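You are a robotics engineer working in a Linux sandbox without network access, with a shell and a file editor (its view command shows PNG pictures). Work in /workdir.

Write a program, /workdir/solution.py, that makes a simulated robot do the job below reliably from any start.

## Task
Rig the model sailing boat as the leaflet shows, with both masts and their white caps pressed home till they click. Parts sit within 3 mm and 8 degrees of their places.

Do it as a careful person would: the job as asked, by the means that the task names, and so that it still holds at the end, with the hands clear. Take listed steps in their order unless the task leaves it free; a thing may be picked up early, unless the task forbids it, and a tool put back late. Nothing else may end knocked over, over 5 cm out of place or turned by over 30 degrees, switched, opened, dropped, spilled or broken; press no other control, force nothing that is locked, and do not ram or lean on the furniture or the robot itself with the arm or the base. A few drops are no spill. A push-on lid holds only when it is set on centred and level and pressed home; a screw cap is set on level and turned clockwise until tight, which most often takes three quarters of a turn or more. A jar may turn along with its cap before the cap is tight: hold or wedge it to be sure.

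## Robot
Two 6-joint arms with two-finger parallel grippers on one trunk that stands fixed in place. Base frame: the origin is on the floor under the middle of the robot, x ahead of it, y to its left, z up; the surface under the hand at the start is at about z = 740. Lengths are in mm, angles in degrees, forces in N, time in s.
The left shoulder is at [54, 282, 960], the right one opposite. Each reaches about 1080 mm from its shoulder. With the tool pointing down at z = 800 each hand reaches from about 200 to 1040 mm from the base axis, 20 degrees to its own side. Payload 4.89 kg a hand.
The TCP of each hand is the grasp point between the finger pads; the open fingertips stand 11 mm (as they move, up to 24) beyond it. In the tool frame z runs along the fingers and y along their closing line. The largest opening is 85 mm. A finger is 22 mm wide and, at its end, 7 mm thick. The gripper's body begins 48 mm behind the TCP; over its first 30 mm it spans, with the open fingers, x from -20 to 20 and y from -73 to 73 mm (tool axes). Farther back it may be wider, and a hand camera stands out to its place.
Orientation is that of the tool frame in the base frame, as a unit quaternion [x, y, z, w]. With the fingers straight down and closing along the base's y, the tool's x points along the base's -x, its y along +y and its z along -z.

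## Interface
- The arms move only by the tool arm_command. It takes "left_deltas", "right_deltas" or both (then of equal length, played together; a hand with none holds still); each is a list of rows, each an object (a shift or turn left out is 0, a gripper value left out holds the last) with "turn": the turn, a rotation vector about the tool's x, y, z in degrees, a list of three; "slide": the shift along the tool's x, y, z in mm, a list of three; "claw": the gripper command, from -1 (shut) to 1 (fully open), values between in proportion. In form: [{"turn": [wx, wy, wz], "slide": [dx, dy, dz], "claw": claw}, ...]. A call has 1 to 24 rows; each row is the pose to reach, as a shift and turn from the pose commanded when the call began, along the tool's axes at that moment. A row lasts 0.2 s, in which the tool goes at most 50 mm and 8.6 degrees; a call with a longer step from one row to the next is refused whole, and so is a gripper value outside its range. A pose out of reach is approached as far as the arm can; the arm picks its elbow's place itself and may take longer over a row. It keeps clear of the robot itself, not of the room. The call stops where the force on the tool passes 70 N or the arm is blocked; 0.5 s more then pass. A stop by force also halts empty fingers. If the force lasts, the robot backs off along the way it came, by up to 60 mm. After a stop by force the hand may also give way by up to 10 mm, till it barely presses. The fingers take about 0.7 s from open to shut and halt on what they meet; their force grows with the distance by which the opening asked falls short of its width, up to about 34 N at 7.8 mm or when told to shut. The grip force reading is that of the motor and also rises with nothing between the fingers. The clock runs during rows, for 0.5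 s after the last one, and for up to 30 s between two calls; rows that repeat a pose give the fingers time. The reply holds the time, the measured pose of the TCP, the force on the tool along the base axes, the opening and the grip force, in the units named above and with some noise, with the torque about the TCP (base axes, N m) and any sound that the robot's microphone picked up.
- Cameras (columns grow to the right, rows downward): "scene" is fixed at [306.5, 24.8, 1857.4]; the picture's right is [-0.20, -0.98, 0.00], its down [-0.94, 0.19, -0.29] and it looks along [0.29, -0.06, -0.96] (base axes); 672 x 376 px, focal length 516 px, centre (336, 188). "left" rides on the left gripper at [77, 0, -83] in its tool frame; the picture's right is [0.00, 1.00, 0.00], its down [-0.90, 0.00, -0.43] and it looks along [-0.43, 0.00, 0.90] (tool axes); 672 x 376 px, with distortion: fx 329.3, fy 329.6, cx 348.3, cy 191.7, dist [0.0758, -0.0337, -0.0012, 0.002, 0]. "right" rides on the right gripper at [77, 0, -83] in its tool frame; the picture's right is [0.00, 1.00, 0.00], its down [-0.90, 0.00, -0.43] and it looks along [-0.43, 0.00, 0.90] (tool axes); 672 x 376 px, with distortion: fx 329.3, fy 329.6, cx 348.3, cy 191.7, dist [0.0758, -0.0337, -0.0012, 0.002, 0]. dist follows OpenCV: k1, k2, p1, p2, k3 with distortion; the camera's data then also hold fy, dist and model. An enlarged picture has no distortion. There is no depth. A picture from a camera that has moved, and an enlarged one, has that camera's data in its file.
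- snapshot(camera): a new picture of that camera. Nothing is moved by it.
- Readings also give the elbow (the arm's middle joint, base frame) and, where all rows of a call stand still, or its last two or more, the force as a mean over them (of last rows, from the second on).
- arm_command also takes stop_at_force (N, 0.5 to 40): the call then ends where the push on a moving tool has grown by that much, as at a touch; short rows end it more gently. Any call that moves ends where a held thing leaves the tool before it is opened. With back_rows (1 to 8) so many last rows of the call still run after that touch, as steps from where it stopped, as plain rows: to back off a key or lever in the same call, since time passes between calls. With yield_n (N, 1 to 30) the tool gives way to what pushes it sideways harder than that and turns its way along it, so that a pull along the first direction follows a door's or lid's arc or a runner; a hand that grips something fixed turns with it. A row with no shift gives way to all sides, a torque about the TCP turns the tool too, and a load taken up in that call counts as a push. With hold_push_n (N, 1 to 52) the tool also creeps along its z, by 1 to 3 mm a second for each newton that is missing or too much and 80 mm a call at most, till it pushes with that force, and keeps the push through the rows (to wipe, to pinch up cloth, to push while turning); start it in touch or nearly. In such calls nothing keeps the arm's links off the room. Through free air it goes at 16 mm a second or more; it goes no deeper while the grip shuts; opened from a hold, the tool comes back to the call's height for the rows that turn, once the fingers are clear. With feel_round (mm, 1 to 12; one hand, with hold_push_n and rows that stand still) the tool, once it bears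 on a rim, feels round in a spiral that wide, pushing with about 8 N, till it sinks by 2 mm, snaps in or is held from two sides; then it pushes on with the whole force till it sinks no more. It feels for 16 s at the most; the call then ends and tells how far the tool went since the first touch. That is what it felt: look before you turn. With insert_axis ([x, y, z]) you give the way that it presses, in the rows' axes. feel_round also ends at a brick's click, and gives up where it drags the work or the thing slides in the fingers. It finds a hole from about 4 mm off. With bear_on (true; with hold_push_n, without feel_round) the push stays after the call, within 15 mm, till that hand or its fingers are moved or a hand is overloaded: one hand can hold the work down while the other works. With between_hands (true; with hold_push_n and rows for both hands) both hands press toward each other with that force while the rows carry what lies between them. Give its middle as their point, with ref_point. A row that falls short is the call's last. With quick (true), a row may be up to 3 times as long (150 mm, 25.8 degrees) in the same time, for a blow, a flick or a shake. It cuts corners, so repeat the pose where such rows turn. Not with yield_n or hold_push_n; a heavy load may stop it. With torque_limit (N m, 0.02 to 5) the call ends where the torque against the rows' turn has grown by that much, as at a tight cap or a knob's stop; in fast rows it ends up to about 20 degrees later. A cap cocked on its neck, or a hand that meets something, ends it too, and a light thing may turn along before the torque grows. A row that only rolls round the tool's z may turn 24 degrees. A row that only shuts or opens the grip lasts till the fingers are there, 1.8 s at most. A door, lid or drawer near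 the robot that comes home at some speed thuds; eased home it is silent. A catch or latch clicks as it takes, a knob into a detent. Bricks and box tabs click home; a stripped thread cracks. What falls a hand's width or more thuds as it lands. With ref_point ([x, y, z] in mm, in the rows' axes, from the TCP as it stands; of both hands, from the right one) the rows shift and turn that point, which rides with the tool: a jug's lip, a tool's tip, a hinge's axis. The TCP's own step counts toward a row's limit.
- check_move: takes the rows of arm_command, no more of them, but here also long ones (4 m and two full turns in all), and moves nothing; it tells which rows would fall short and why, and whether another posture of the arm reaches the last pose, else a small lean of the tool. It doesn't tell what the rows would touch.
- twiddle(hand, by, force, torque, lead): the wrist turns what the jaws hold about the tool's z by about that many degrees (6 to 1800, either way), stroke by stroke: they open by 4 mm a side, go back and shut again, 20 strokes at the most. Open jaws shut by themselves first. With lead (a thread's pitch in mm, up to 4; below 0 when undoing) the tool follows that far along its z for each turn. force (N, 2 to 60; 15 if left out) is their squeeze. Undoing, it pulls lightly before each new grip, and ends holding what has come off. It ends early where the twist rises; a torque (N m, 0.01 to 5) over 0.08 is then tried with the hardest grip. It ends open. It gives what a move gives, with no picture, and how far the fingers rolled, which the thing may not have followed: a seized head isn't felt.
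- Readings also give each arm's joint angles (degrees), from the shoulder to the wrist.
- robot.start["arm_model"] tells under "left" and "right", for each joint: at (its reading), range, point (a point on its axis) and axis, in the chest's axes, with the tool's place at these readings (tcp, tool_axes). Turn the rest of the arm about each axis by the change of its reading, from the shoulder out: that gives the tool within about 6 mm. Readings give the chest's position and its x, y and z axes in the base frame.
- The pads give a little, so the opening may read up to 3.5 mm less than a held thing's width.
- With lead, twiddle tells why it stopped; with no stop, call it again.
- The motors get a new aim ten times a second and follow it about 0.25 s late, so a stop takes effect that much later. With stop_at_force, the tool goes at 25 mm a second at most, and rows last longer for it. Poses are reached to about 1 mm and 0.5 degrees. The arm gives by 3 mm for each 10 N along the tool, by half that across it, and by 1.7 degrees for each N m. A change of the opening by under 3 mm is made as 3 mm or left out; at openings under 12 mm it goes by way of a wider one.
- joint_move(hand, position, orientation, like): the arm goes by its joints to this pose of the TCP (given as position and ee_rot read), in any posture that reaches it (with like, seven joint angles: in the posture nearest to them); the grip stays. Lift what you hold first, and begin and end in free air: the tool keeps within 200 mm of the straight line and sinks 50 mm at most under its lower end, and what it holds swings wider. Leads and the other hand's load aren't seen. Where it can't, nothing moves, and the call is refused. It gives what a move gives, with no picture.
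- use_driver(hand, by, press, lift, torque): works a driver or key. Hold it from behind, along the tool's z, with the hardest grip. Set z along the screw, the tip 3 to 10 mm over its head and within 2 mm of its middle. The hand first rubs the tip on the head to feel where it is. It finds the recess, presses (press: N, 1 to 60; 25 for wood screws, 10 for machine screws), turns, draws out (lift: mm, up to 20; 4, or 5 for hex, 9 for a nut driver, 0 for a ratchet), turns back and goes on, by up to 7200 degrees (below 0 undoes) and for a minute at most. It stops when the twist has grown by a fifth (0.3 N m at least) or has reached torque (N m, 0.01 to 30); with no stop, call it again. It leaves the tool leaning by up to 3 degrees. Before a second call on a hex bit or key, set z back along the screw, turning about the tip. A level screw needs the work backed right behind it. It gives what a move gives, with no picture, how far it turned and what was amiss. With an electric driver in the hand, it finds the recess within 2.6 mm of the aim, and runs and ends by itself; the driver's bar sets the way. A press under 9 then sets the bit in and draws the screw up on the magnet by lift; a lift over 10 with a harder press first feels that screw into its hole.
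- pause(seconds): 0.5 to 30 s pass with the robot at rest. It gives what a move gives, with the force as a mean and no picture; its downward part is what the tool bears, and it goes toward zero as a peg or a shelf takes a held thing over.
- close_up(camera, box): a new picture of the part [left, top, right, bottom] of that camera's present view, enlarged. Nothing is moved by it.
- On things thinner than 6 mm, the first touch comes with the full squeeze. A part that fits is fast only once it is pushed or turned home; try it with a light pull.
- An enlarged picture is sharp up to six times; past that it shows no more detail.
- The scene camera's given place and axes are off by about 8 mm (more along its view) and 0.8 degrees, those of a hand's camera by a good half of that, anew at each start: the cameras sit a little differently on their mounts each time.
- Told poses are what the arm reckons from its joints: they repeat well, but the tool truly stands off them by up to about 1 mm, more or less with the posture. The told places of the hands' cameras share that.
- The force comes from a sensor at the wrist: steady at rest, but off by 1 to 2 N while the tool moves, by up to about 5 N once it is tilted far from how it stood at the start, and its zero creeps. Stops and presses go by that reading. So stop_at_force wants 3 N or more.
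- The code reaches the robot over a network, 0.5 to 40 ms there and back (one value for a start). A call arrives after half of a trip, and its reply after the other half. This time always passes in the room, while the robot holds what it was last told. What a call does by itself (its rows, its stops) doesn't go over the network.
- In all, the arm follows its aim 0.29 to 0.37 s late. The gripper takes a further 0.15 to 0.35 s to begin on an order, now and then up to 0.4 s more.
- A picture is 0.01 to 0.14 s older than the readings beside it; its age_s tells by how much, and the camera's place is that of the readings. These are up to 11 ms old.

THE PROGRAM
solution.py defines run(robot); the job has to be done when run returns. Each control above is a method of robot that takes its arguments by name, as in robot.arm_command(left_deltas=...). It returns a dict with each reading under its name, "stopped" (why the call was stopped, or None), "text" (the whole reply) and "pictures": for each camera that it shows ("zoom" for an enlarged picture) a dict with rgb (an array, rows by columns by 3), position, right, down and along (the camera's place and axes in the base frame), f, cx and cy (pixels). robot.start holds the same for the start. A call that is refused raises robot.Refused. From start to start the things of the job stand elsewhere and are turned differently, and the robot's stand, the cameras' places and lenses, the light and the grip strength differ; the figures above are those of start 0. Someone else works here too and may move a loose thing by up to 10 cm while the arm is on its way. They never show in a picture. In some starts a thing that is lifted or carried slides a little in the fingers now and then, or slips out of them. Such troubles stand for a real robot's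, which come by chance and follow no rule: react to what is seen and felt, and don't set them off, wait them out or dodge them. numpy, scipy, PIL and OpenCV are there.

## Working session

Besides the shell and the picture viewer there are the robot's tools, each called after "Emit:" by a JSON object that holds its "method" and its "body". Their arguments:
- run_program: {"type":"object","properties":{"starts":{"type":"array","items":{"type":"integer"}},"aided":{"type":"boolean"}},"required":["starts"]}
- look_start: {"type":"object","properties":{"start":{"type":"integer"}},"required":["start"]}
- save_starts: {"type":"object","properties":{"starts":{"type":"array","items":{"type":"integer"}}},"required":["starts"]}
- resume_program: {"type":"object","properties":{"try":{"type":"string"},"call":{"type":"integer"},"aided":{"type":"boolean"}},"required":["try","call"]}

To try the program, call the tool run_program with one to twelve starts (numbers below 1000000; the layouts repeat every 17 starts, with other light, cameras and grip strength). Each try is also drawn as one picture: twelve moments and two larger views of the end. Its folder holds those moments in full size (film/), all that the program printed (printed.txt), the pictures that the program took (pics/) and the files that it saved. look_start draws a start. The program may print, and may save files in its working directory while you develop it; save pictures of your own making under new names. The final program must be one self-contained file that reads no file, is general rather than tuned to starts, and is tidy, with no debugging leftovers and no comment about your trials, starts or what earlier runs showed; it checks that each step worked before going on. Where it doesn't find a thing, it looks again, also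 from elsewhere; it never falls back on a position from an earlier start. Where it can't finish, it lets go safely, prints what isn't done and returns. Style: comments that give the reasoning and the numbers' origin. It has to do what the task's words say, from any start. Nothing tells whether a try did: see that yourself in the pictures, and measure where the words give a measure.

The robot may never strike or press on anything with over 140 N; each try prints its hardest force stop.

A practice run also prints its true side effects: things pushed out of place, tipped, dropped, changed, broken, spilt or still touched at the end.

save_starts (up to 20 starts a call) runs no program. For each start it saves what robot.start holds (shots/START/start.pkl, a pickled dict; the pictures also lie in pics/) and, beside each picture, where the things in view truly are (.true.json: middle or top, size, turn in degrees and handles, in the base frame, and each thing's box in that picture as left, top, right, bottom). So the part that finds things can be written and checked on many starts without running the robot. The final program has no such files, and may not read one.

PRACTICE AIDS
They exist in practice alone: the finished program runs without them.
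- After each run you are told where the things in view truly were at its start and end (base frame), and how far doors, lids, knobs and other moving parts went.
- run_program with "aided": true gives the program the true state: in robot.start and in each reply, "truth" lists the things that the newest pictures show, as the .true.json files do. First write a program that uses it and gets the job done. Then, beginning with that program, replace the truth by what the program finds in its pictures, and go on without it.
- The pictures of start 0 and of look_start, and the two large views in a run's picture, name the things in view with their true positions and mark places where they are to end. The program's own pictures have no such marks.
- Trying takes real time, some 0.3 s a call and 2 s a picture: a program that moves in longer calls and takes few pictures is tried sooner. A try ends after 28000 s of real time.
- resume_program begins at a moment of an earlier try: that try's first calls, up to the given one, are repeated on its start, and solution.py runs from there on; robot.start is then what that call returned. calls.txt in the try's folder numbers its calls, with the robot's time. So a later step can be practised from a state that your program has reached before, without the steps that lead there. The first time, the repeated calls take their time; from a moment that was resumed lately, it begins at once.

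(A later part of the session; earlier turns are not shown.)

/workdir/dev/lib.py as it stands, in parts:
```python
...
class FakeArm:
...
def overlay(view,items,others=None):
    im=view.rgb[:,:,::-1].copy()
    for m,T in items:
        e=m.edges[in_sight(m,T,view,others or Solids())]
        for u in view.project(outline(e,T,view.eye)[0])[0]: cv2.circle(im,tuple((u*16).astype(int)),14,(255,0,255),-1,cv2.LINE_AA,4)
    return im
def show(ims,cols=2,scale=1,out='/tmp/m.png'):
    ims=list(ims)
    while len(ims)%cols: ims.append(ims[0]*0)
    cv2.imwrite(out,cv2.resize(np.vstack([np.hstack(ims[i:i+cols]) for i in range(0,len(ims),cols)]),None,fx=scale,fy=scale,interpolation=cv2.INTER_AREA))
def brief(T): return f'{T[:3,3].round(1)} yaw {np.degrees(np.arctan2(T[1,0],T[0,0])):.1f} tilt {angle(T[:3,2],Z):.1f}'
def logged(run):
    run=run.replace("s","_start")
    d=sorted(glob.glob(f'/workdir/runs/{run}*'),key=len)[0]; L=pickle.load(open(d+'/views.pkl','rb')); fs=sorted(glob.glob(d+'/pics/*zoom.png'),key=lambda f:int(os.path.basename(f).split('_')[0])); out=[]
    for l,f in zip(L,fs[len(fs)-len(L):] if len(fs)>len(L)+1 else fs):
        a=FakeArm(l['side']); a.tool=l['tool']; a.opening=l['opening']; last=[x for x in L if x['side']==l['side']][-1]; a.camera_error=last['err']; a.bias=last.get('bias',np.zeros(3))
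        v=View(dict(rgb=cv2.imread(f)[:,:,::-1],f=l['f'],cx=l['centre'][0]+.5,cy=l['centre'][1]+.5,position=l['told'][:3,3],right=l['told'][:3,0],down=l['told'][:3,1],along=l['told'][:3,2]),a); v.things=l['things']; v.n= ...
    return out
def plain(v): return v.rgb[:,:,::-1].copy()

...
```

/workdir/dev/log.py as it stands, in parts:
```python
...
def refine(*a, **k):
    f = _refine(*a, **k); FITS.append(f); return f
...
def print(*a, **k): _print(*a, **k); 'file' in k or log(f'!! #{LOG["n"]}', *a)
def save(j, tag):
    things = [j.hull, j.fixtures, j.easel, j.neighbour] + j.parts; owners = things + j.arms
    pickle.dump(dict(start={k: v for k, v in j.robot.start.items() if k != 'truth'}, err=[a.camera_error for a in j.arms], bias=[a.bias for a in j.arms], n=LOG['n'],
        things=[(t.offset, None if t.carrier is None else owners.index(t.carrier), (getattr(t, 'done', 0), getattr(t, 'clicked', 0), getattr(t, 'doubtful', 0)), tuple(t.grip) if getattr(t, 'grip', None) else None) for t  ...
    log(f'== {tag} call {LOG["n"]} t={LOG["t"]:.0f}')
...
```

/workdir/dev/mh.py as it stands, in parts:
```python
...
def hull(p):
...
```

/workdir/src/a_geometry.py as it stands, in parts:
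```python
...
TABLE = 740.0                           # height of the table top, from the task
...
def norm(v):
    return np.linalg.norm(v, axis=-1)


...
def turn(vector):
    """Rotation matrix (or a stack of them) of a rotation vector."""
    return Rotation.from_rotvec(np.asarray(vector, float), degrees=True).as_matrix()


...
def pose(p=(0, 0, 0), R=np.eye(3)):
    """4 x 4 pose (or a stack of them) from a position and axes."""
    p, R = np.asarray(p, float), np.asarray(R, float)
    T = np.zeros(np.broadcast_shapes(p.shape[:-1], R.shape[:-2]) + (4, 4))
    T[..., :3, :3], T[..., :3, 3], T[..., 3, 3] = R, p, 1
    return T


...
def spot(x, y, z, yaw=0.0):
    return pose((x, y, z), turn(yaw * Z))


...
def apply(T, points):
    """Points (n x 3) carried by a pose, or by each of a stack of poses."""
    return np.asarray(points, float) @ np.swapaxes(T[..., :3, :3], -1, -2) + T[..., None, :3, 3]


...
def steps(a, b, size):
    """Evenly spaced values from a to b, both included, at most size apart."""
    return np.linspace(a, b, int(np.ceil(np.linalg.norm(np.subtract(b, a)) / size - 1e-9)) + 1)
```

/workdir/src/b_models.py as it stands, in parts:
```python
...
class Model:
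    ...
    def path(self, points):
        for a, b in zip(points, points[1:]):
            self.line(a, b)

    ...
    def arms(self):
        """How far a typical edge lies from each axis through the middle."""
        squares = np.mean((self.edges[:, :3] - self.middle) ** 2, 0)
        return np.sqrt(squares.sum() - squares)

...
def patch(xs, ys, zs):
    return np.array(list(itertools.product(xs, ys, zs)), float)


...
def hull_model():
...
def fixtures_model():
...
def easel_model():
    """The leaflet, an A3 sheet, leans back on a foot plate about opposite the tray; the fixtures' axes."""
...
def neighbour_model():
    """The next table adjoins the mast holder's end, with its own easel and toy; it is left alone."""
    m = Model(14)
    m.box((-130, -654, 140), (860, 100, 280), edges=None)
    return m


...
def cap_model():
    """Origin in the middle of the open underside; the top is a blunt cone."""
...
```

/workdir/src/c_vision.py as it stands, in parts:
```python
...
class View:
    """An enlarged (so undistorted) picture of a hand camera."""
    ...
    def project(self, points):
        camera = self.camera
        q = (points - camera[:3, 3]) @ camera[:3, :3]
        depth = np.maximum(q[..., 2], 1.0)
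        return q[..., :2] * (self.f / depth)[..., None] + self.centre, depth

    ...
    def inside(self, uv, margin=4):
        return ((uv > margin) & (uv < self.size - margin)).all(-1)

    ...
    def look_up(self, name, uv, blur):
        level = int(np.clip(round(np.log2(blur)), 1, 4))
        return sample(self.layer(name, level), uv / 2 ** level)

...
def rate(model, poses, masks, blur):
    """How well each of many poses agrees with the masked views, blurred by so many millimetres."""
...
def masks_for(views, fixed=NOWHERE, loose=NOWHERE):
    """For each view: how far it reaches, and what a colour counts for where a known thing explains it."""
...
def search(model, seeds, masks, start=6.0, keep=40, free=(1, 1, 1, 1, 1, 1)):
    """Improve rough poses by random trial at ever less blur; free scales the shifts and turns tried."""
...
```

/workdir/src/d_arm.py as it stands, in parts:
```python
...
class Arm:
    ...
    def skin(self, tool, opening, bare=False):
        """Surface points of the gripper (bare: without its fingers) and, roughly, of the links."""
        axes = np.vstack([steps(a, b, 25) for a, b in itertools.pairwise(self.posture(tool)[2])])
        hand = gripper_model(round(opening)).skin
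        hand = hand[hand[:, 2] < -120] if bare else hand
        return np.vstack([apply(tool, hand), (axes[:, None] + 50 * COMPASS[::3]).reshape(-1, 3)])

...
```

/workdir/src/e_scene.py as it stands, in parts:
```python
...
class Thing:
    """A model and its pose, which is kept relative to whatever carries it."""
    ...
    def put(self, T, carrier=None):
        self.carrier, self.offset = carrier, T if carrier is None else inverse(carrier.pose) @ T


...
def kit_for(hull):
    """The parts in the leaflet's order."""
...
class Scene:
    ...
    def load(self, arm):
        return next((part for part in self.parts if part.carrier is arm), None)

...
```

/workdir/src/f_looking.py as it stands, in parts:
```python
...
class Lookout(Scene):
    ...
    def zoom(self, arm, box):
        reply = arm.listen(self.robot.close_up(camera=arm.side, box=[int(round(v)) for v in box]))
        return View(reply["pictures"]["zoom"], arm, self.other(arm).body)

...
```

```bash
cd /workdir/dev; cat > q.py <<'E'
from lib import *
class J(Lookout):
    def __init__(s):
        s.hull, s.fixtures = Thing("hull", hull_model()), Thing("fixtures", fixtures_model())
        s.easel, s.neighbour = Thing("easel", easel_model()), Thing("next table", neighbour_model())
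        s.parts = kit_for(s.hull)
for run in ['030s51','030s50','030s54','028s44','028s38']:
    V=logged(run); j=J(); t=V[35].things; j.hull.put(t['hull']); views=V[:20]
    masks = masks_for(views, loose=j.skin(j.fixtures))
    true=t['fixtures'] if run!='030s51' else spot(765,-24.5,740.4,0)
    f=refine(j.fixtures.model,true,views,trust=(8,8,2,.3,.3,3)); print(run,'true',round(f.support,2),f.seen,[rate(j.fixtures.model,f.pose[None],masks,b).round(2) for b in (2.5,7,14)])
    for k in range(3):
        t0=time.time()
        x, y, yaw = patch(steps(400,1000, 25), steps(-200,200, 25), range(0, 360, 10)).T
        seeds = pose(np.column_stack([x, y, TABLE + 0 * x]), turn(yaw[:, None] * Z))
        if k==0:
            sc=np.concatenate([rate(j.fixtures.model,p,masks,14) for p in np.array_split(seeds,8)]); o=np.argsort(-sc)
            d=norm(apply(seeds[o],j.fixtures.model.marks)-apply(f.pose,j.fixtures.model.marks)).mean(1); print('  rank of true',np.nonzero(d<30)[0][:4],sc[o[0]].round(2),sc[o[d<30][0]].round(2))
        fits = [refine(j.fixtures.model, T, views, trust=(8, 8, 2, 0.3, 0.3, 3)) for T in search(j.fixtures.model, seeds, masks, 14, 30, (1, 1, 0, 0, 0, 1))]
        m=rate(j.fixtures.model,np.array([f.pose for f in fits]),masks,2.5)
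        print('  ',brief(fits[m.argmax()].pose),m.round(2),np.array([f.support for f in fits]),round(time.time()-t0,1))
show([plain(v) for v in logged('030s51')[:20]],4,.45)
E
python3 q.py
```

```text
030s51 true 0.56 3339 [array([1.14]), array([1.05]), array([0.94])]
  rank of true [ 19 105 456 606] 1.02 0.91
   [763.6 -26.1 740.1] yaw 0.1 tilt 0.0 [1.15 0.93 0.89 0.82 0.8  0.78 0.77] [0.58 0.21 0.19 0.25 0.18 0.22 0.2 ] 42.3
   [763.6 -26.1 740.1] yaw 0.1 tilt 0.0 [1.15 0.94 0.9  0.82 0.82 0.8  0.78] [0.58 0.21 0.19 0.24 0.23 0.19 0.21] 25.6
   [798.8 -22.9 739.9] yaw 165.6 tilt 0.1 [0.93 0.88 0.89 0.88 0.82 0.85 0.8 ] [0.21 0.26 0.2  0.2  0.24 0.25 0.22] 27.6
030s50 true 0.58 3178 [array([1.58]), array([1.49]), array([1.36])]
  rank of true [ 0  1 17 53] 1.25 1.25
   [815.2  24.5 740.4] yaw -0.0 tilt 0.2 [1.58 1.01 0.94 0.95 0.9  0.85 0.87] [0.58 0.2  0.22 0.2  0.18 0.23 0.18] 40.9
   [815.2  24.5 740.4] yaw -0.0 tilt 0.2 [1.58 1.01 0.94 0.92 0.9  0.87 0.84] [0.58 0.2  0.22 0.2  0.19 0.22 0.19] 24.2
   [815.2  24.5 740.4] yaw -0.0 tilt 0.2 [1.58 1.01 1.01 0.9  0.93 0.89 0.84] [0.58 0.19 0.2  0.2  0.21 0.24 0.23] 24.3
030s54 true 0.52 3256 [array([1.57]), array([1.52]), array([1.4])]
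  rank of true [ 0  1  2 13] 1.39 1.39
   [634.9 -74.3 740.1] yaw 179.9 tilt 0.4 [1.6  1.25 1.02 0.98 0.91 0.95 0.92] [0.51 0.25 0.18 0.17 0.22 0.2  0.17] 33.3
   [635.1 -73.3 740.4] yaw 179.9 tilt 0.4 [1.6  1.6  1.06 0.98 0.92 0.95 0.87] [0.51 0.47 0.2  0.17 0.24 0.2  0.2 ] 21.7
   [634.9 -74.4 740.1] yaw 179.9 tilt 0.4 [1.6  1.26 1.06 0.98 0.92 0.95 0.85] [0.52 0.25 0.2  0.17 0.24 0.2  0.2 ] 21.3
028s44 true 0.55 2958 [array([1.51]), array([1.44]), array([1.34])]
  rank of true [ 0  1 26 40] 1.2 1.2
   [485.3  74.3 741. ] yaw 179.9 tilt 0.3 [1.51 1.01 0.92 0.87 0.85 0.87 0.85] [0.55 0.26 0.23 0.22 0.21 0.2  0.23] 30.0
   [485.3  74.3 741. ] yaw 179.9 tilt 0.3 [1.51 1.01 0.92 0.87 0.84 0.82 0.85] [0.55 0.26 0.23 0.23 0.18 0.16 0.17] 20.8
   [485.3  74.3 741. ] yaw 179.9 tilt 0.3 [1.51 1.01 0.97 0.93 0.92 0.85 0.86] [0.55 0.26 0.2  0.24 0.23 0.2  0.19] 20.4
028s38 true 0.59 3109 [array([1.65]), array([1.59]), array([1.48])]
  rank of true [ 0  1  5 16] 1.37 1.37
   [813.8  75.8 740.7] yaw 0.0 tilt 0.1 [1.65 0.95 0.93 0.89 0.94 0.92 0.87] [0.59 0.28 0.19 0.2  0.23 0.19 0.19] 36.1
   [813.8  75.8 740.7] yaw 0.0 tilt 0.1 [1.65 0.95 0.95 0.94 0.88 0.85 0.82] [0.59 0.28 0.18 0.23 0.2  0.17 0.17] 19.3
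   [813.8  75.8 740.7] yaw 0.0 tilt 0.0 [1.65 0.95 0.94 0.93 0.92 0.86 0.81] [0.59 0.28 0.18 0.22 0.19 0.19 0.16] 20.6
```

View /tmp/m.png

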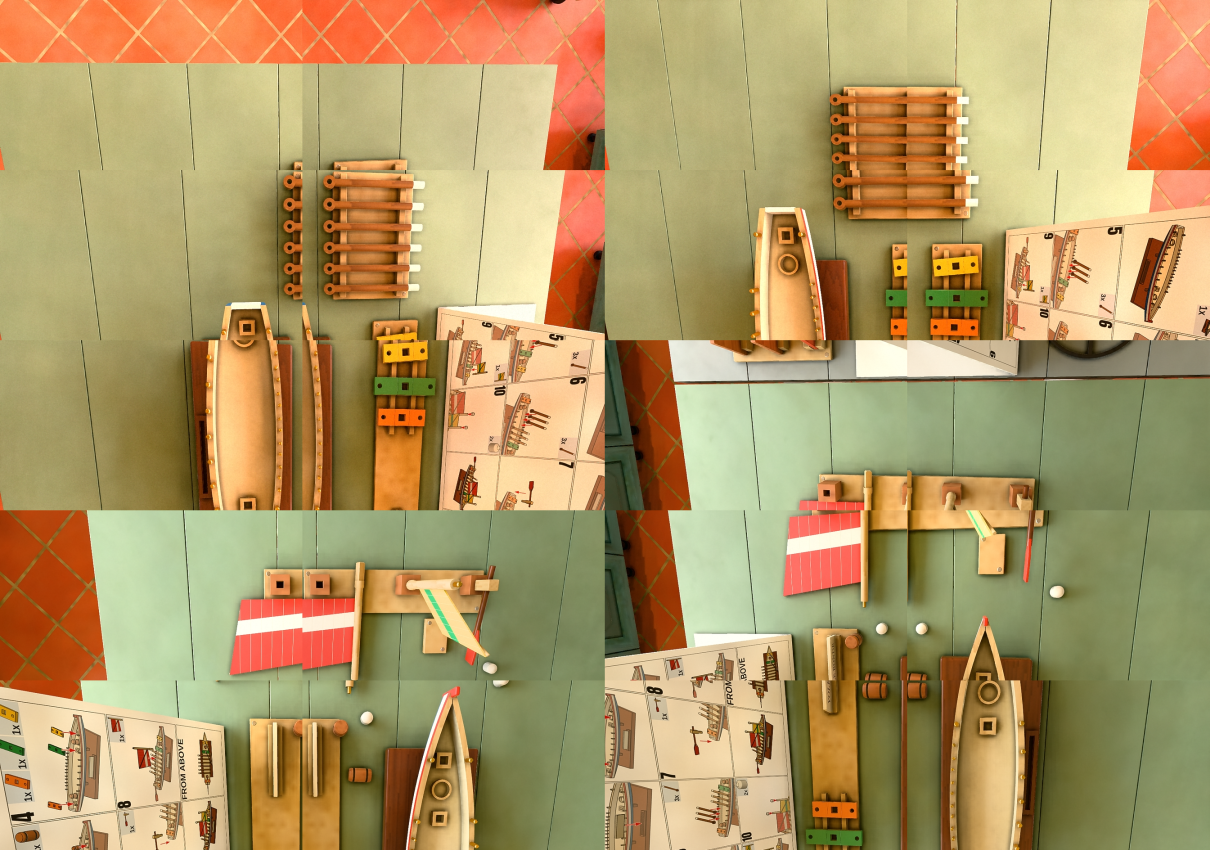

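```bash
cd /workdir/dev; cat > q.py <<'E'
from lib import *
import colorsys
F=fixtures_model(); H=hull_model(); rows=[]
def hs(c): h,s,v=colorsys.rgb_to_hsv(*c); return round(h*360),round(s,2)
def first(run,n=20):
    d=f'/workdir/runs/{run}'; L=pickle.load(open(d+'/views.pkl','rb')); fs=sorted(glob.glob(d+'/pics/*zoom.png'),key=lambda f:int(os.path.basename(f).split('_')[0])); out=[]
    fs=fs[len(fs)-len(L):] if len(fs)>len(L)+1 else fs
    for l,f in list(zip(L,fs))[:n]:
        a=FakeArm(l['side']); a.tool=l['tool']; a.opening=l['opening']; last=[x for x in L if x['side']==l['side']][-1]; a.camera_error=last['err']; a.bias=last.get('bias',np.zeros(3))
        out.append(View(dict(rgb=cv2.imread(f)[:,:,::-1],f=l['f'],cx=l['centre'][0]+.5,cy=l['centre'][1]+.5,position=l['told'][:3,3],right=l['told'][:3,0],down=l['told'][:3,1],along=l['told'][:3,2]),a))
    return out,next((l['things'] for l in L if 'fixtures' in l['things']),None)
for d in sorted(glob.glob('/workdir/runs/0[23][078]_start*')):
    if not os.path.exists(d+'/views.pkl') or '020_' in d: continue
    V,t=first(os.path.basename(d))
    if not t: continue
    T=t['fixtures'] if 'start51' not in d else spot(765,-24.5,740.4,0)
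    for side in('left','right'):
        c={}
        for k in('table','wood'):
            px=[]
            for v in V:
                if v.arm.side!=side: continue
                uv=v.project(apply(T,F.probes[k]))[0]; ok=v.inside(uv); px+=list(v.rgb[tuple(uv[ok].astype(int).T[::-1])])
            px=np.array(px,float)+1; c[k]=np.median(px/px[:,1:2],0)
        al=np.vstack([v.rgb[::8,::8].reshape(-1,3) for v in V if v.arm.side==side]).astype(float)+1
        g=al[(al[:,1]>0.93*al[:,0])&(al[:,1]>1.05*al[:,2])]; m=np.median(g/g[:,1:2],0)
        rows.append((d[-2:],side[0],*m,*c['table'],*c['wood'],len(g)/len(al)))
pickle.dump(rows,open('/tmp/col.pkl','wb'))
A=np.array([r[2:] for r in rows]); ref=np.median(A[:,:3],0); print('ref',ref.round(3), 'share',A[:,-1].min())
for name,W in(('raw',A[:,6:9]),('norm',A[:,6:9]/A[:,:3]*ref)):
    h=np.array([hs(w) for w in W]); print(name,'wood hue',np.percentile(h[:,0],[0,5,25,50,75,95,100]),'sat',np.percentile(h[:,1],[0,5,50,95,100]))
print('r/g',np.percentile(A[:,0],[0,5,25,50,75,95,100]),'b/g',np.percentile(A[:,2],[0,5,25,50,75,95,100]))
for r,a in zip(rows,A):
    if r[0] in('51','50','54','44') or abs(hs(a[6:9])[0]-39)>4: print(r[:2],a[:3],hs(a[:3]),hs(a[6:9]),hs(a[6:9]/a[:3]*ref))
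E
python3 q.py
```

```text
ref [0.87 1.   0.72] share 0.4913690476190476
raw wood hue [28.   32.95 35.   37.   38.   39.   40.  ] sat [0.41 0.53 0.73 0.9  0.92]
norm wood hue [31.   33.   35.75 37.   38.   39.   39.  ] sat [0.52 0.54 0.74 0.89 0.92]
r/g [0.81 0.84 0.86 0.87 0.89 0.93 1.04] b/g [0.58 0.61 0.68 0.72 0.75 0.79 0.83]
('30', 'r') [0.9  1.   0.59] (75, np.float64(0.41)) (33, np.float64(0.77)) (33, np.float64(0.7))
('31', 'r') [0.9  1.   0.72] (82, np.float64(0.28)) (32, np.float64(0.59)) (34, np.float64(0.58))
('36', 'r') [0.9  1.   0.75] (85, np.float64(0.25)) (33, np.float64(0.56)) (35, np.float64(0.56))
('42', 'r') [0.89 1.   0.73] (84, np.float64(0.27)) (34, np.float64(0.53)) (36, np.float64(0.52))
('44', 'l') [0.9  1.   0.71] (81, np.float64(0.29)) (36, np.float64(0.73)) (38, np.float64(0.71))
('44', 'r') [0.89 1.   0.75] (88, np.float64(0.25)) (35, np.float64(0.76)) (36, np.float64(0.77))
('48', 'r') [0.88 1.   0.73] (87, np.float64(0.27)) (32, np.float64(0.6)) (33, np.float64(0.6))
('50', 'l') [0.89 1.   0.66] (79, np.float64(0.34)) (36, np.float64(0.91)) (37, np.float64(0.9))
('50', 'r') [0.88 1.   0.61] (79, np.float64(0.39)) (36, np.float64(0.67)) (34, np.float64(0.61))
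('51', 'l') [1.04 1.   0.69] (53, np.float64(0.34)) (28, np.float64(0.82)) (35, np.float64(0.77))
('51', 'r') [0.91 1.   0.69] (77, np.float64(0.31)) (34, np.float64(0.66)) (36, np.float64(0.63))
('53', 'l') [0.87 1.   0.78] (94, np.float64(0.22)) (34, np.float64(0.73)) (35, np.float64(0.75))
('54', 'l') [0.85 1.   0.81] (108, np.float64(0.19)) (37, np.float64(0.48)) (38, np.float64(0.54))
('54', 'r') [0.85 1.   0.81] (107, np.float64(0.19)) (37, np.float64(0.7)) (37, np.float64(0.74))
('57', 'r') [0.93 1.   0.75] (77, np.float64(0.25)) (34, np.float64(0.58)) (39, np.float64(0.57))
```

```bash
cd /workdir; cat runs/030_start50/printed.txt | cut -c1-150; grep -n "foresail's cap" runs/030_start50/log.txt | cut -c1-170 | head -60
```

```text
advance: the forward keg is not where it was
advance: the foresail's cap is not where it was
advance: no way was found to grip the foresail's cap
advance: the foresail's cap is not where it was
advance: no way was found to grip the foresail's cap
advance: the foresail's cap is not where it was
advance: no way was found to grip the foresail's cap
advance: the foresail's cap is not where it was
advance: no way was found to grip the foresail's cap
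advance: the foresail's cap is not where it was
advance: the foresail's cap was not found
advance: the foresail's cap was not found
advance: the foresail's cap was not found
advance: the foresail's cap was not found
advance: the foresail's cap is not where it was
advance: the foresail's cap was not found
advance: no way was found to grip the foresail's cap
Not done: foresail's cap
24:  cand foresail's cap v0-19  []  0.1s
25:  cand foresail's cap v0-19 any [0.71 0.59 0.63] [889.4 -12.4 750.1] yaw -36.7 tilt 57.3 1.8s
39:  cand foresail's cap v40-41  [0.37 0.34 0.34] [890.4 -12.2 750. ] yaw -30.0 tilt 45.5 0.4s
40:  cand foresail's cap v40-41 any [0.47 0.37 0.38] [884.2 -13.6 747.6] yaw -91.3 tilt 91.0 1.5s
41:  cand foresail's cap v0-19 any [0.59 0.54 0.62] [888.9  11.9 749.2] yaw 48.6 tilt 61.9 1.7s
42:  cand foresail's cap v42-43  []  0.3s
43:  cand foresail's cap v42-43 any []  1.5s
44:  cand foresail's cap v44-45  [0.46 0.34 0.44] [889.  -23.4 750.6] yaw 97.2 tilt 59.5 0.4s
45:  cand foresail's cap v44-45 any [0.47 0.27 0.4 ] [889.4 -20.9 750.7] yaw 63.8 tilt 57.6 1.6s
46:  cand foresail's cap v46-47  []  0.3s
47:  cand foresail's cap v46-47 any [0.48] [903.   -8.2 750.8] yaw -82.4 tilt 92.1 1.5s
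48:  cand foresail's cap v48-49  [0.45 0.38 0.33] [885.5  -4.5 744.6] yaw 47.0 tilt 56.8 0.4s
49:  cand foresail's cap v48-49 any [0.45 0.33 0.33] [885.5  -4.5 744.6] yaw 47.0 tilt 56.8 1.5s
51:  cand foresail's cap v50-69 any [0.65 0.56 0.43] [888.  -26.  749.7] yaw -83.0 tilt 67.1 2.2s
52:  cand foresail's cap v70-71  [0.78 0.78] [887.9 -20.9 749.5] yaw -91.7 tilt 90.8 0.4s
53:  cand foresail's cap v70-71 any [0.78 0.78 0.78] [887.8 -23.5 751. ] yaw -94.6 tilt 92.2 1.6s
253: plan foresail's cap cost 434 8s right pt [0. 0. 8.] w18 c4 tilt 17 stage [ 494.9 -291.8  748.9] yaw -83.3 tilt 90.0 
254:  cand foresail's cap v247-247  [0.16] [886.4 -23.7 750.6] yaw -93.2 tilt 91.6 0.2s
255:!! #575 advance: the foresail's cap is not where it was
259:  cand foresail's cap v262-263  [0.75 0.76 0.8 ] [887.7 -23.4 749.9] yaw -91.0 tilt 90.5 0.3s
260:  cand foresail's cap v262-263 any [0.75 0.77 0.77] [887.7 -23.4 749.9] yaw -91.0 tilt 90.5 1.5s
261:!! #611 advance: no way was found to grip the foresail's cap
264:  cand foresail's cap v278-279  [0.76 0.77 0.75] [887.7 -23.7 749.2] yaw -90.9 tilt 90.4 0.3s
265:  cand foresail's cap v278-279 any [0.76 0.8  0.76] [887.7 -23.7 749.2] yaw -90.9 tilt 90.4 1.5s
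266:  cand foresail's cap v280-280  []  0.2s
267:!! #651 advance: the foresail's cap is not where it was
273:  cand foresail's cap v295-314 any [0.4  0.44 0.42] [1014.5  254.8  751.8] yaw -19.5 tilt 94.4 2.5s
274:  cand foresail's cap v315-316  [0.28] [1014.4  256.4  752.2] yaw -46.0 tilt 101.9 0.3s
275:  cand foresail's cap v315-316 any [0.28] [1014.4  256.4  752.2] yaw -46.0 tilt 101.9 1.5s
276:  cand foresail's cap v317-318  [0.44 0.42 0.44] [900.3 121.  756.6] yaw 54.2 tilt 122.8 0.4s
277:  cand foresail's cap v317-318 any [0.4  0.33] [899.8  98.6 755.1] yaw -133.6 tilt 123.1 1.4s
278:  cand foresail's cap v319-320  [0.5] [887.9 -25.7 745.7] yaw -89.2 tilt 89.5 0.4s
279:  cand foresail's cap v319-320 any [0.5  0.38] [887.7 -26.5 747.2] yaw -86.5 tilt 88.2 1.5s
281:  cand foresail's cap v321-340 any [0.18] [1016.8  273.9  753.5] yaw -3.8 tilt 90.9 2.1s
283:  cand foresail's cap v341-342  [0.07] [1015.8  275.7  753. ] yaw -2.5 tilt 90.7 0.3s
284:  cand foresail's cap v341-342 any [0.07] [1015.8  275.7  753. ] yaw -2.5 tilt 90.7 1.4s
285:  cand foresail's cap v343-344  [0.45] [884.4 -14.8 754.5] yaw -89.5 tilt 89.5 0.4s
286:  cand foresail's cap v343-344 any []  1.4s
287:  cand foresail's cap v345-364 any [0.69 0.59 0.52] [888.6 157.7 749.9] yaw 97.4 tilt 67.0 2.1s
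290:  cand foresail's cap v365-366  [0.34] [887.2 156.3 748. ] yaw 88.0 tilt 92.4 0.3s
291:  cand foresail's cap v365-366 any [0.33] [887.1 154.9 748.5] yaw 90.0 tilt 93.0 1.3s
293:  cand foresail's cap v367-368  [0.5  0.34 0.26] [ 884.3 -148.   749.1] yaw 81.4 tilt 103.1 0.4s
294:  cand foresail's cap v367-368 any [0.51 0.48 0.41] [ 884.2 -147.7  748.9] yaw 93.1 tilt 103.1 1.4s
295:  cand foresail's cap v369-370  [0.75] [887.7 -23.  748.6] yaw -91.1 tilt 90.7 0.3s
296:  cand foresail's cap v369-370 any [0.75 0.57] [887.7 -23.  748.6] yaw -91.1 tilt 90.7 1.3s
297:!! #820 advance: no way was found to grip the foresail's cap
300:  cand foresail's cap v385-386  [0.77 0.74] [887.7 -23.4 748.5] yaw -95.3 tilt 93.4 0.4s
301:  cand foresail's cap v385-386 any [0.77 0.78 0.77] [887.8 -24.  750. ] yaw -95.0 tilt 93.4 1.4s
303:  cand foresail's cap v387-387  [0.57 0.15] [883.8 -46.7 746.6] yaw -66.4 tilt 54.2 0.2s
304:!! #862 advance: the foresail's cap is not where it was
308:  cand foresail's cap v402-403  [0.34 0.32 0.33] [887.1 -22.3 748.7] yaw -99.6 tilt 96.9 0.3s
309:  cand foresail's cap v402-403 any [0.55 0.51 0.43] [902.8 -49.2 748.8] yaw 86.8 tilt 84.8 1.4s
310:  cand foresail's cap v404-405  [0.44 0.55] [902.4 -48.4 750.6] yaw 87.6 tilt 87.4 0.3s
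311:  cand foresail's cap v404-405 any [0.44 0.5  0.54] [902.4 -48.4 750.6] yaw 87.6 tilt 87.4 1.4s
312:  cand foresail's cap v406-408 any [0.81 0.83 0.78] [1086.4 -312.1  752. ] yaw 133.6 tilt 108.5 1.0s
313:  cand foresail's cap v409-410  [0.05] [1085.4 -312.2  751.5] yaw 133.8 tilt 109.5 0.4s
314:  cand foresail's cap v409-410 any [0.52 0.47 0.4 ] [1111.8 -324.6  754.8] yaw -19.8 tilt 139.5 1.6s
315:  cand foresail's cap v411-412  [0.28 0.08] [1112.2 -342.6  753.8] yaw -34.3 tilt 123.1 0.3s
316:  cand foresail's cap v411-412 any [0.74 0.74 0.37] [1106.4 -295.5  753.5] yaw -93.2 tilt 107.2 1.5s
317:  cand foresail's cap v413-414  [0.29 0.38] [1107.5 -295.5  753. ] yaw -92.5 tilt 103.4 0.3s
```

```bash
cd /workdir/dev; cat > q.py <<'E'
from lib import *
V=logged('030s50'); cap=cap_model()
T=pose((805,21,748)); print([ (v.n,v.arm.side) for v in V[:20] if v.inside(v.project(T[None,:3,3])[0])[0]])
ims=[]
for v in V[:20]:
    uv=v.project(T[None,:3,3]+9*Z)[0]
    if v.inside(uv,10)[0]:
        x,y=uv[0].astype(int); im=cv2.copyMakeBorder(plain(v),60,60,100,100,0)[y:y+120,x:x+200]; ims.append(cv2.resize(im,(672,376),interpolation=cv2.INTER_CUBIC))
        print(v.n, v.rgb[y,x], cv2.cvtColor(v.rgb[y:y+1,x:x+1].astype(np.float32),cv2.COLOR_RGB2HSV), v.look_up('white',uv[None],2))
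ims+= [cv2.resize(overlay(V[i],[(cap,V[i+1].things["foresail's cap"])]),(672,376)) for i in (71,262)]
show(ims,3,.6)
E
python3 q.py; sed -n 311,325p ../src/b_models.py; grep -n "SHEET_X\|TABLE_X" ../src/b_models.py | head -3
```

```text
[(9, 'left'), (18, 'right')]
9 [119  94  57] [[[ 35.81   0.52 119.  ]]] [[0.]]
18 [116  96  61] [[[ 38.18   0.47 116.  ]]] [[0.1]]
def cap_model():
    """Origin in the middle of the open underside; the top is a blunt cone."""
    m = Model(1.5, (Z, X))
    m.rod(0 * Z, 14 * Z, 9)
    m.rod(12 * Z, 18.4 * Z, 4.3, outline=False)
    m.circle(0.2 * Z, 8.9)
    m.circle(0 * Z, 3.3)
    shoulder, top = np.array([8.9, 0, 14.2]), np.array([4.3, 0, 18.4])
    cone = unit(np.cross(Y, top - shoulder))
    for R in round_about(Z, 8):
        m.trace([R @ shoulder], R @ Y, sides=(R @ X, R @ cone))
        m.trace([R @ top], R @ Y, sides=(Z, R @ cone))
        m.trace(steps(shoulder, top, 1.5)[1:-1] @ R.T, R @ (top - shoulder), sides=R @ turn([4 * Z, -4 * Z]) @ cone)
    m.paint("white", np.vstack([patch((-5, 0, 5), (-5, 0, 5), (4, 11)), patch((-2, 0, 2), (-2, 0, 2), [17])]))
    return m
260:SHEET_X = 77.0                          # the leaflet's lower edge
261:TABLE_X, TABLE_Y = (-560, 300), (-588, 620)
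284:    sheet = pose((SHEET_X, 0, 4), turn(-60 * Y))
```

View /tmp/m.png

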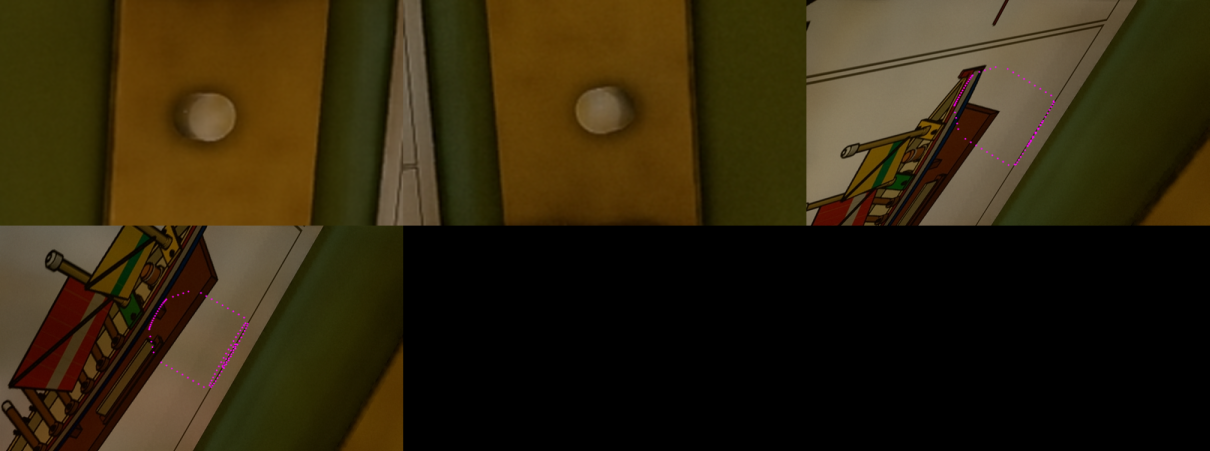

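```bash
cd /workdir/dev; cat >> lib.py <<'E'
def first(run,n=20):
    d=f'/workdir/runs/{run}'; L=pickle.load(open(d+'/views.pkl','rb')); fs=sorted(glob.glob(d+'/pics/*zoom.png'),key=lambda f:int(os.path.basename(f).split('_')[0])); out=[]
    fs=fs[len(fs)-len(L):] if len(fs)>len(L)+1 else fs; arms={}
    for l,f in list(zip(L,fs))[:n]:
        a=arms.setdefault(l['side'],FakeArm(l['side'])); a.tool=l['tool']; a.opening=l['opening']; last=[x for x in L if x['side']==l['side']][-1]; a.camera_error=last['err']; a.bias=last.get('bias',np.zeros(3))
        out.append(View(dict(rgb=cv2.imread(f)[:,:,::-1],f=l['f'],cx=l['centre'][0]+.5,cy=l['centre'][1]+.5,position=l['told'][:3,3],right=l['told'][:3,0],down=l['told'][:3,1],along=l['told'][:3,2]),a)); out[-1].n=len(out)-1
    s=sorted(glob.glob(d+'/state_*.pkl'),key=lambda f:int(f.split('_')[-1][:-4]))
    if not s: return out,None
    S=pickle.load(open(s[0],'rb'))['things']; names=['hull','fixtures','easel','next table']+[p.name for p in KIT]
    t={n:x[0] for n,x in zip(names,S)}
    if run=='030_start51': t=dict(first('028_start34',1)[1])
    if run=='030_start50': t["foresail's cap"]=pose((805,21,748.2))
    return out,t
KIT=kit_for(Thing('hull',hull_model()))
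RUNS=[os.path.basename(d) for d in sorted(glob.glob('/workdir/runs/027_*')+glob.glob('/workdir/runs/028_*')+glob.glob('/workdir/runs/030_*'))]
E
cat > q.py <<'E'
from lib import *
import colorsys
F=fixtures_model(); rows=[]
for run in RUNS:
    V,t=first(run)
    cam={}
    for side in('left','right'):
        al=np.vstack([v.rgb[::8,::8].reshape(-1,3) for v in V if v.arm.side==side]).astype(float)+1
        g=al[(al[:,1]>0.93*al[:,0])&(al[:,1]>1.05*al[:,2])]; cam[side]=np.median(g/g[:,1:2],0)
    for n in("mainsail's cap","foresail's cap"):
        if t[n] is None: continue
        m=apply(t[n],[9*Z])
        for v in V:
            uv=v.project(m)[0]
            if not v.inside(uv,8)[0]: continue
            x,y=uv[0].round().astype(int); c=np.median(v.rgb[y-3:y+4,x-3:x+4].reshape(-1,3),0)+1
            al=v.rgb[::4,::4].reshape(-1,3).astype(float)+1; g=al[(al[:,1]>0.85*al[:,0])&(al[:,1]>1.05*al[:,2])]
            uv=v.project(apply(t['fixtures'],F.probes['wood']))[0]; ok=v.inside(uv); w=np.median(v.rgb[tuple(uv[ok].astype(int).T[::-1])],0)+1 if ok.sum()>4 else np.full(3,np.nan)
            rows.append((run[-2:],n[0],v.n,c,cam[v.arm.side],np.median(g/g[:,1:2],0),np.percentile(g,70,axis=0),w,m[0,2]))
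pickle.dump(rows,open('/tmp/cap.pkl','wb'))
E
python3 q.py; cat > q2.py <<'E'
import pickle,numpy as np,colorsys
np.set_printoptions(precision=2,suppress=True,linewidth=170)
R=pickle.load(open('/tmp/cap.pkl','rb')); ref=np.array([.87,1,.72])
C,K,VW,TB,W=(np.array([r[i] for r in R]) for i in(3,4,5,6,7))
def hs(A): return np.array([colorsys.rgb_to_hsv(*c) for c in A])*(360,1,1)
P=[0,5,25,50,75,90,95,98,100]; ok=np.isfinite(W[:,0])
for name,g in(('raw',1),('cam',ref/K),('view',ref/VW)):
    print(name,'cap sat',np.percentile(hs(C*g)[:,1],P),'\n   wood sat',np.percentile(hs((W*g)[ok])[:,1],P),'hue',np.percentile(hs((W*g)[ok])[:,0],P))
print('blue cap/table',np.percentile(C[:,2]/TB[:,2],P),'\n wood',np.percentile((W[:,2]/TB[:,2])[ok],P))
for r,c in zip(R,hs(C)):
    if c[1]>.36: print(r[:3],r[3],c,r[4],r[5],r[6],r[7],round(r[8]))
E
python3 q2.py
```

```text
raw cap sat [0.   0.01 0.07 0.13 0.2  0.31 0.35 0.38 0.51] 
   wood sat [0.37 0.47 0.52 0.58 0.79 0.88 0.9  0.95 0.96] hue [17.08 31.2  34.29 36.2  38.18 39.34 40.82 41.54 44.21]
cam cap sat [0.03 0.04 0.08 0.11 0.19 0.28 0.32 0.34 0.46] 
   wood sat [0.48 0.49 0.52 0.56 0.8  0.87 0.89 0.95 0.95] hue [17.5  30.7  34.44 36.68 38.19 39.49 41.75 43.08 43.88]
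view cap sat [0.01 0.03 0.07 0.12 0.23 0.33 0.37 0.4  0.42] 
   wood sat [0.46 0.47 0.51 0.55 0.79 0.86 0.89 0.94 0.95] hue [20.39 29.14 33.84 36.78 39.23 46.91 49.1  51.28 57.54]
blue cap/table [0.61 0.86 1.31 1.92 2.29 2.73 3.06 3.5  3.96] 
 wood [0.04 0.1  0.24 0.74 0.94 1.12 1.15 1.18 1.25]
('30', 'f', 18) [163. 132.  97.] [ 31.82   0.4  163.  ] [0.9  1.   0.59] [1.13 1.   0.76] [151. 131. 103.] [111.  68.   7.] 749
('46', 'f', 18) [166. 142. 105.] [ 36.39   0.37 166.  ] [0.89 1.   0.68] [1.1  1.   0.77] [168. 151. 120.] [129.  87.  17.] 750
('50', 'f', 9) [121.  95.  59.] [ 34.84   0.51 121.  ] [0.89 1.   0.66] [1.13 1.   0.77] [139. 121.  96.] [83. 59.  4.] 757
('50', 'f', 18) [113.  91.  58.] [ 36.     0.49 113.  ] [0.88 1.   0.61] [1.12 1.   0.76] [129. 114.  89.] [90. 57.  4.] 757
```

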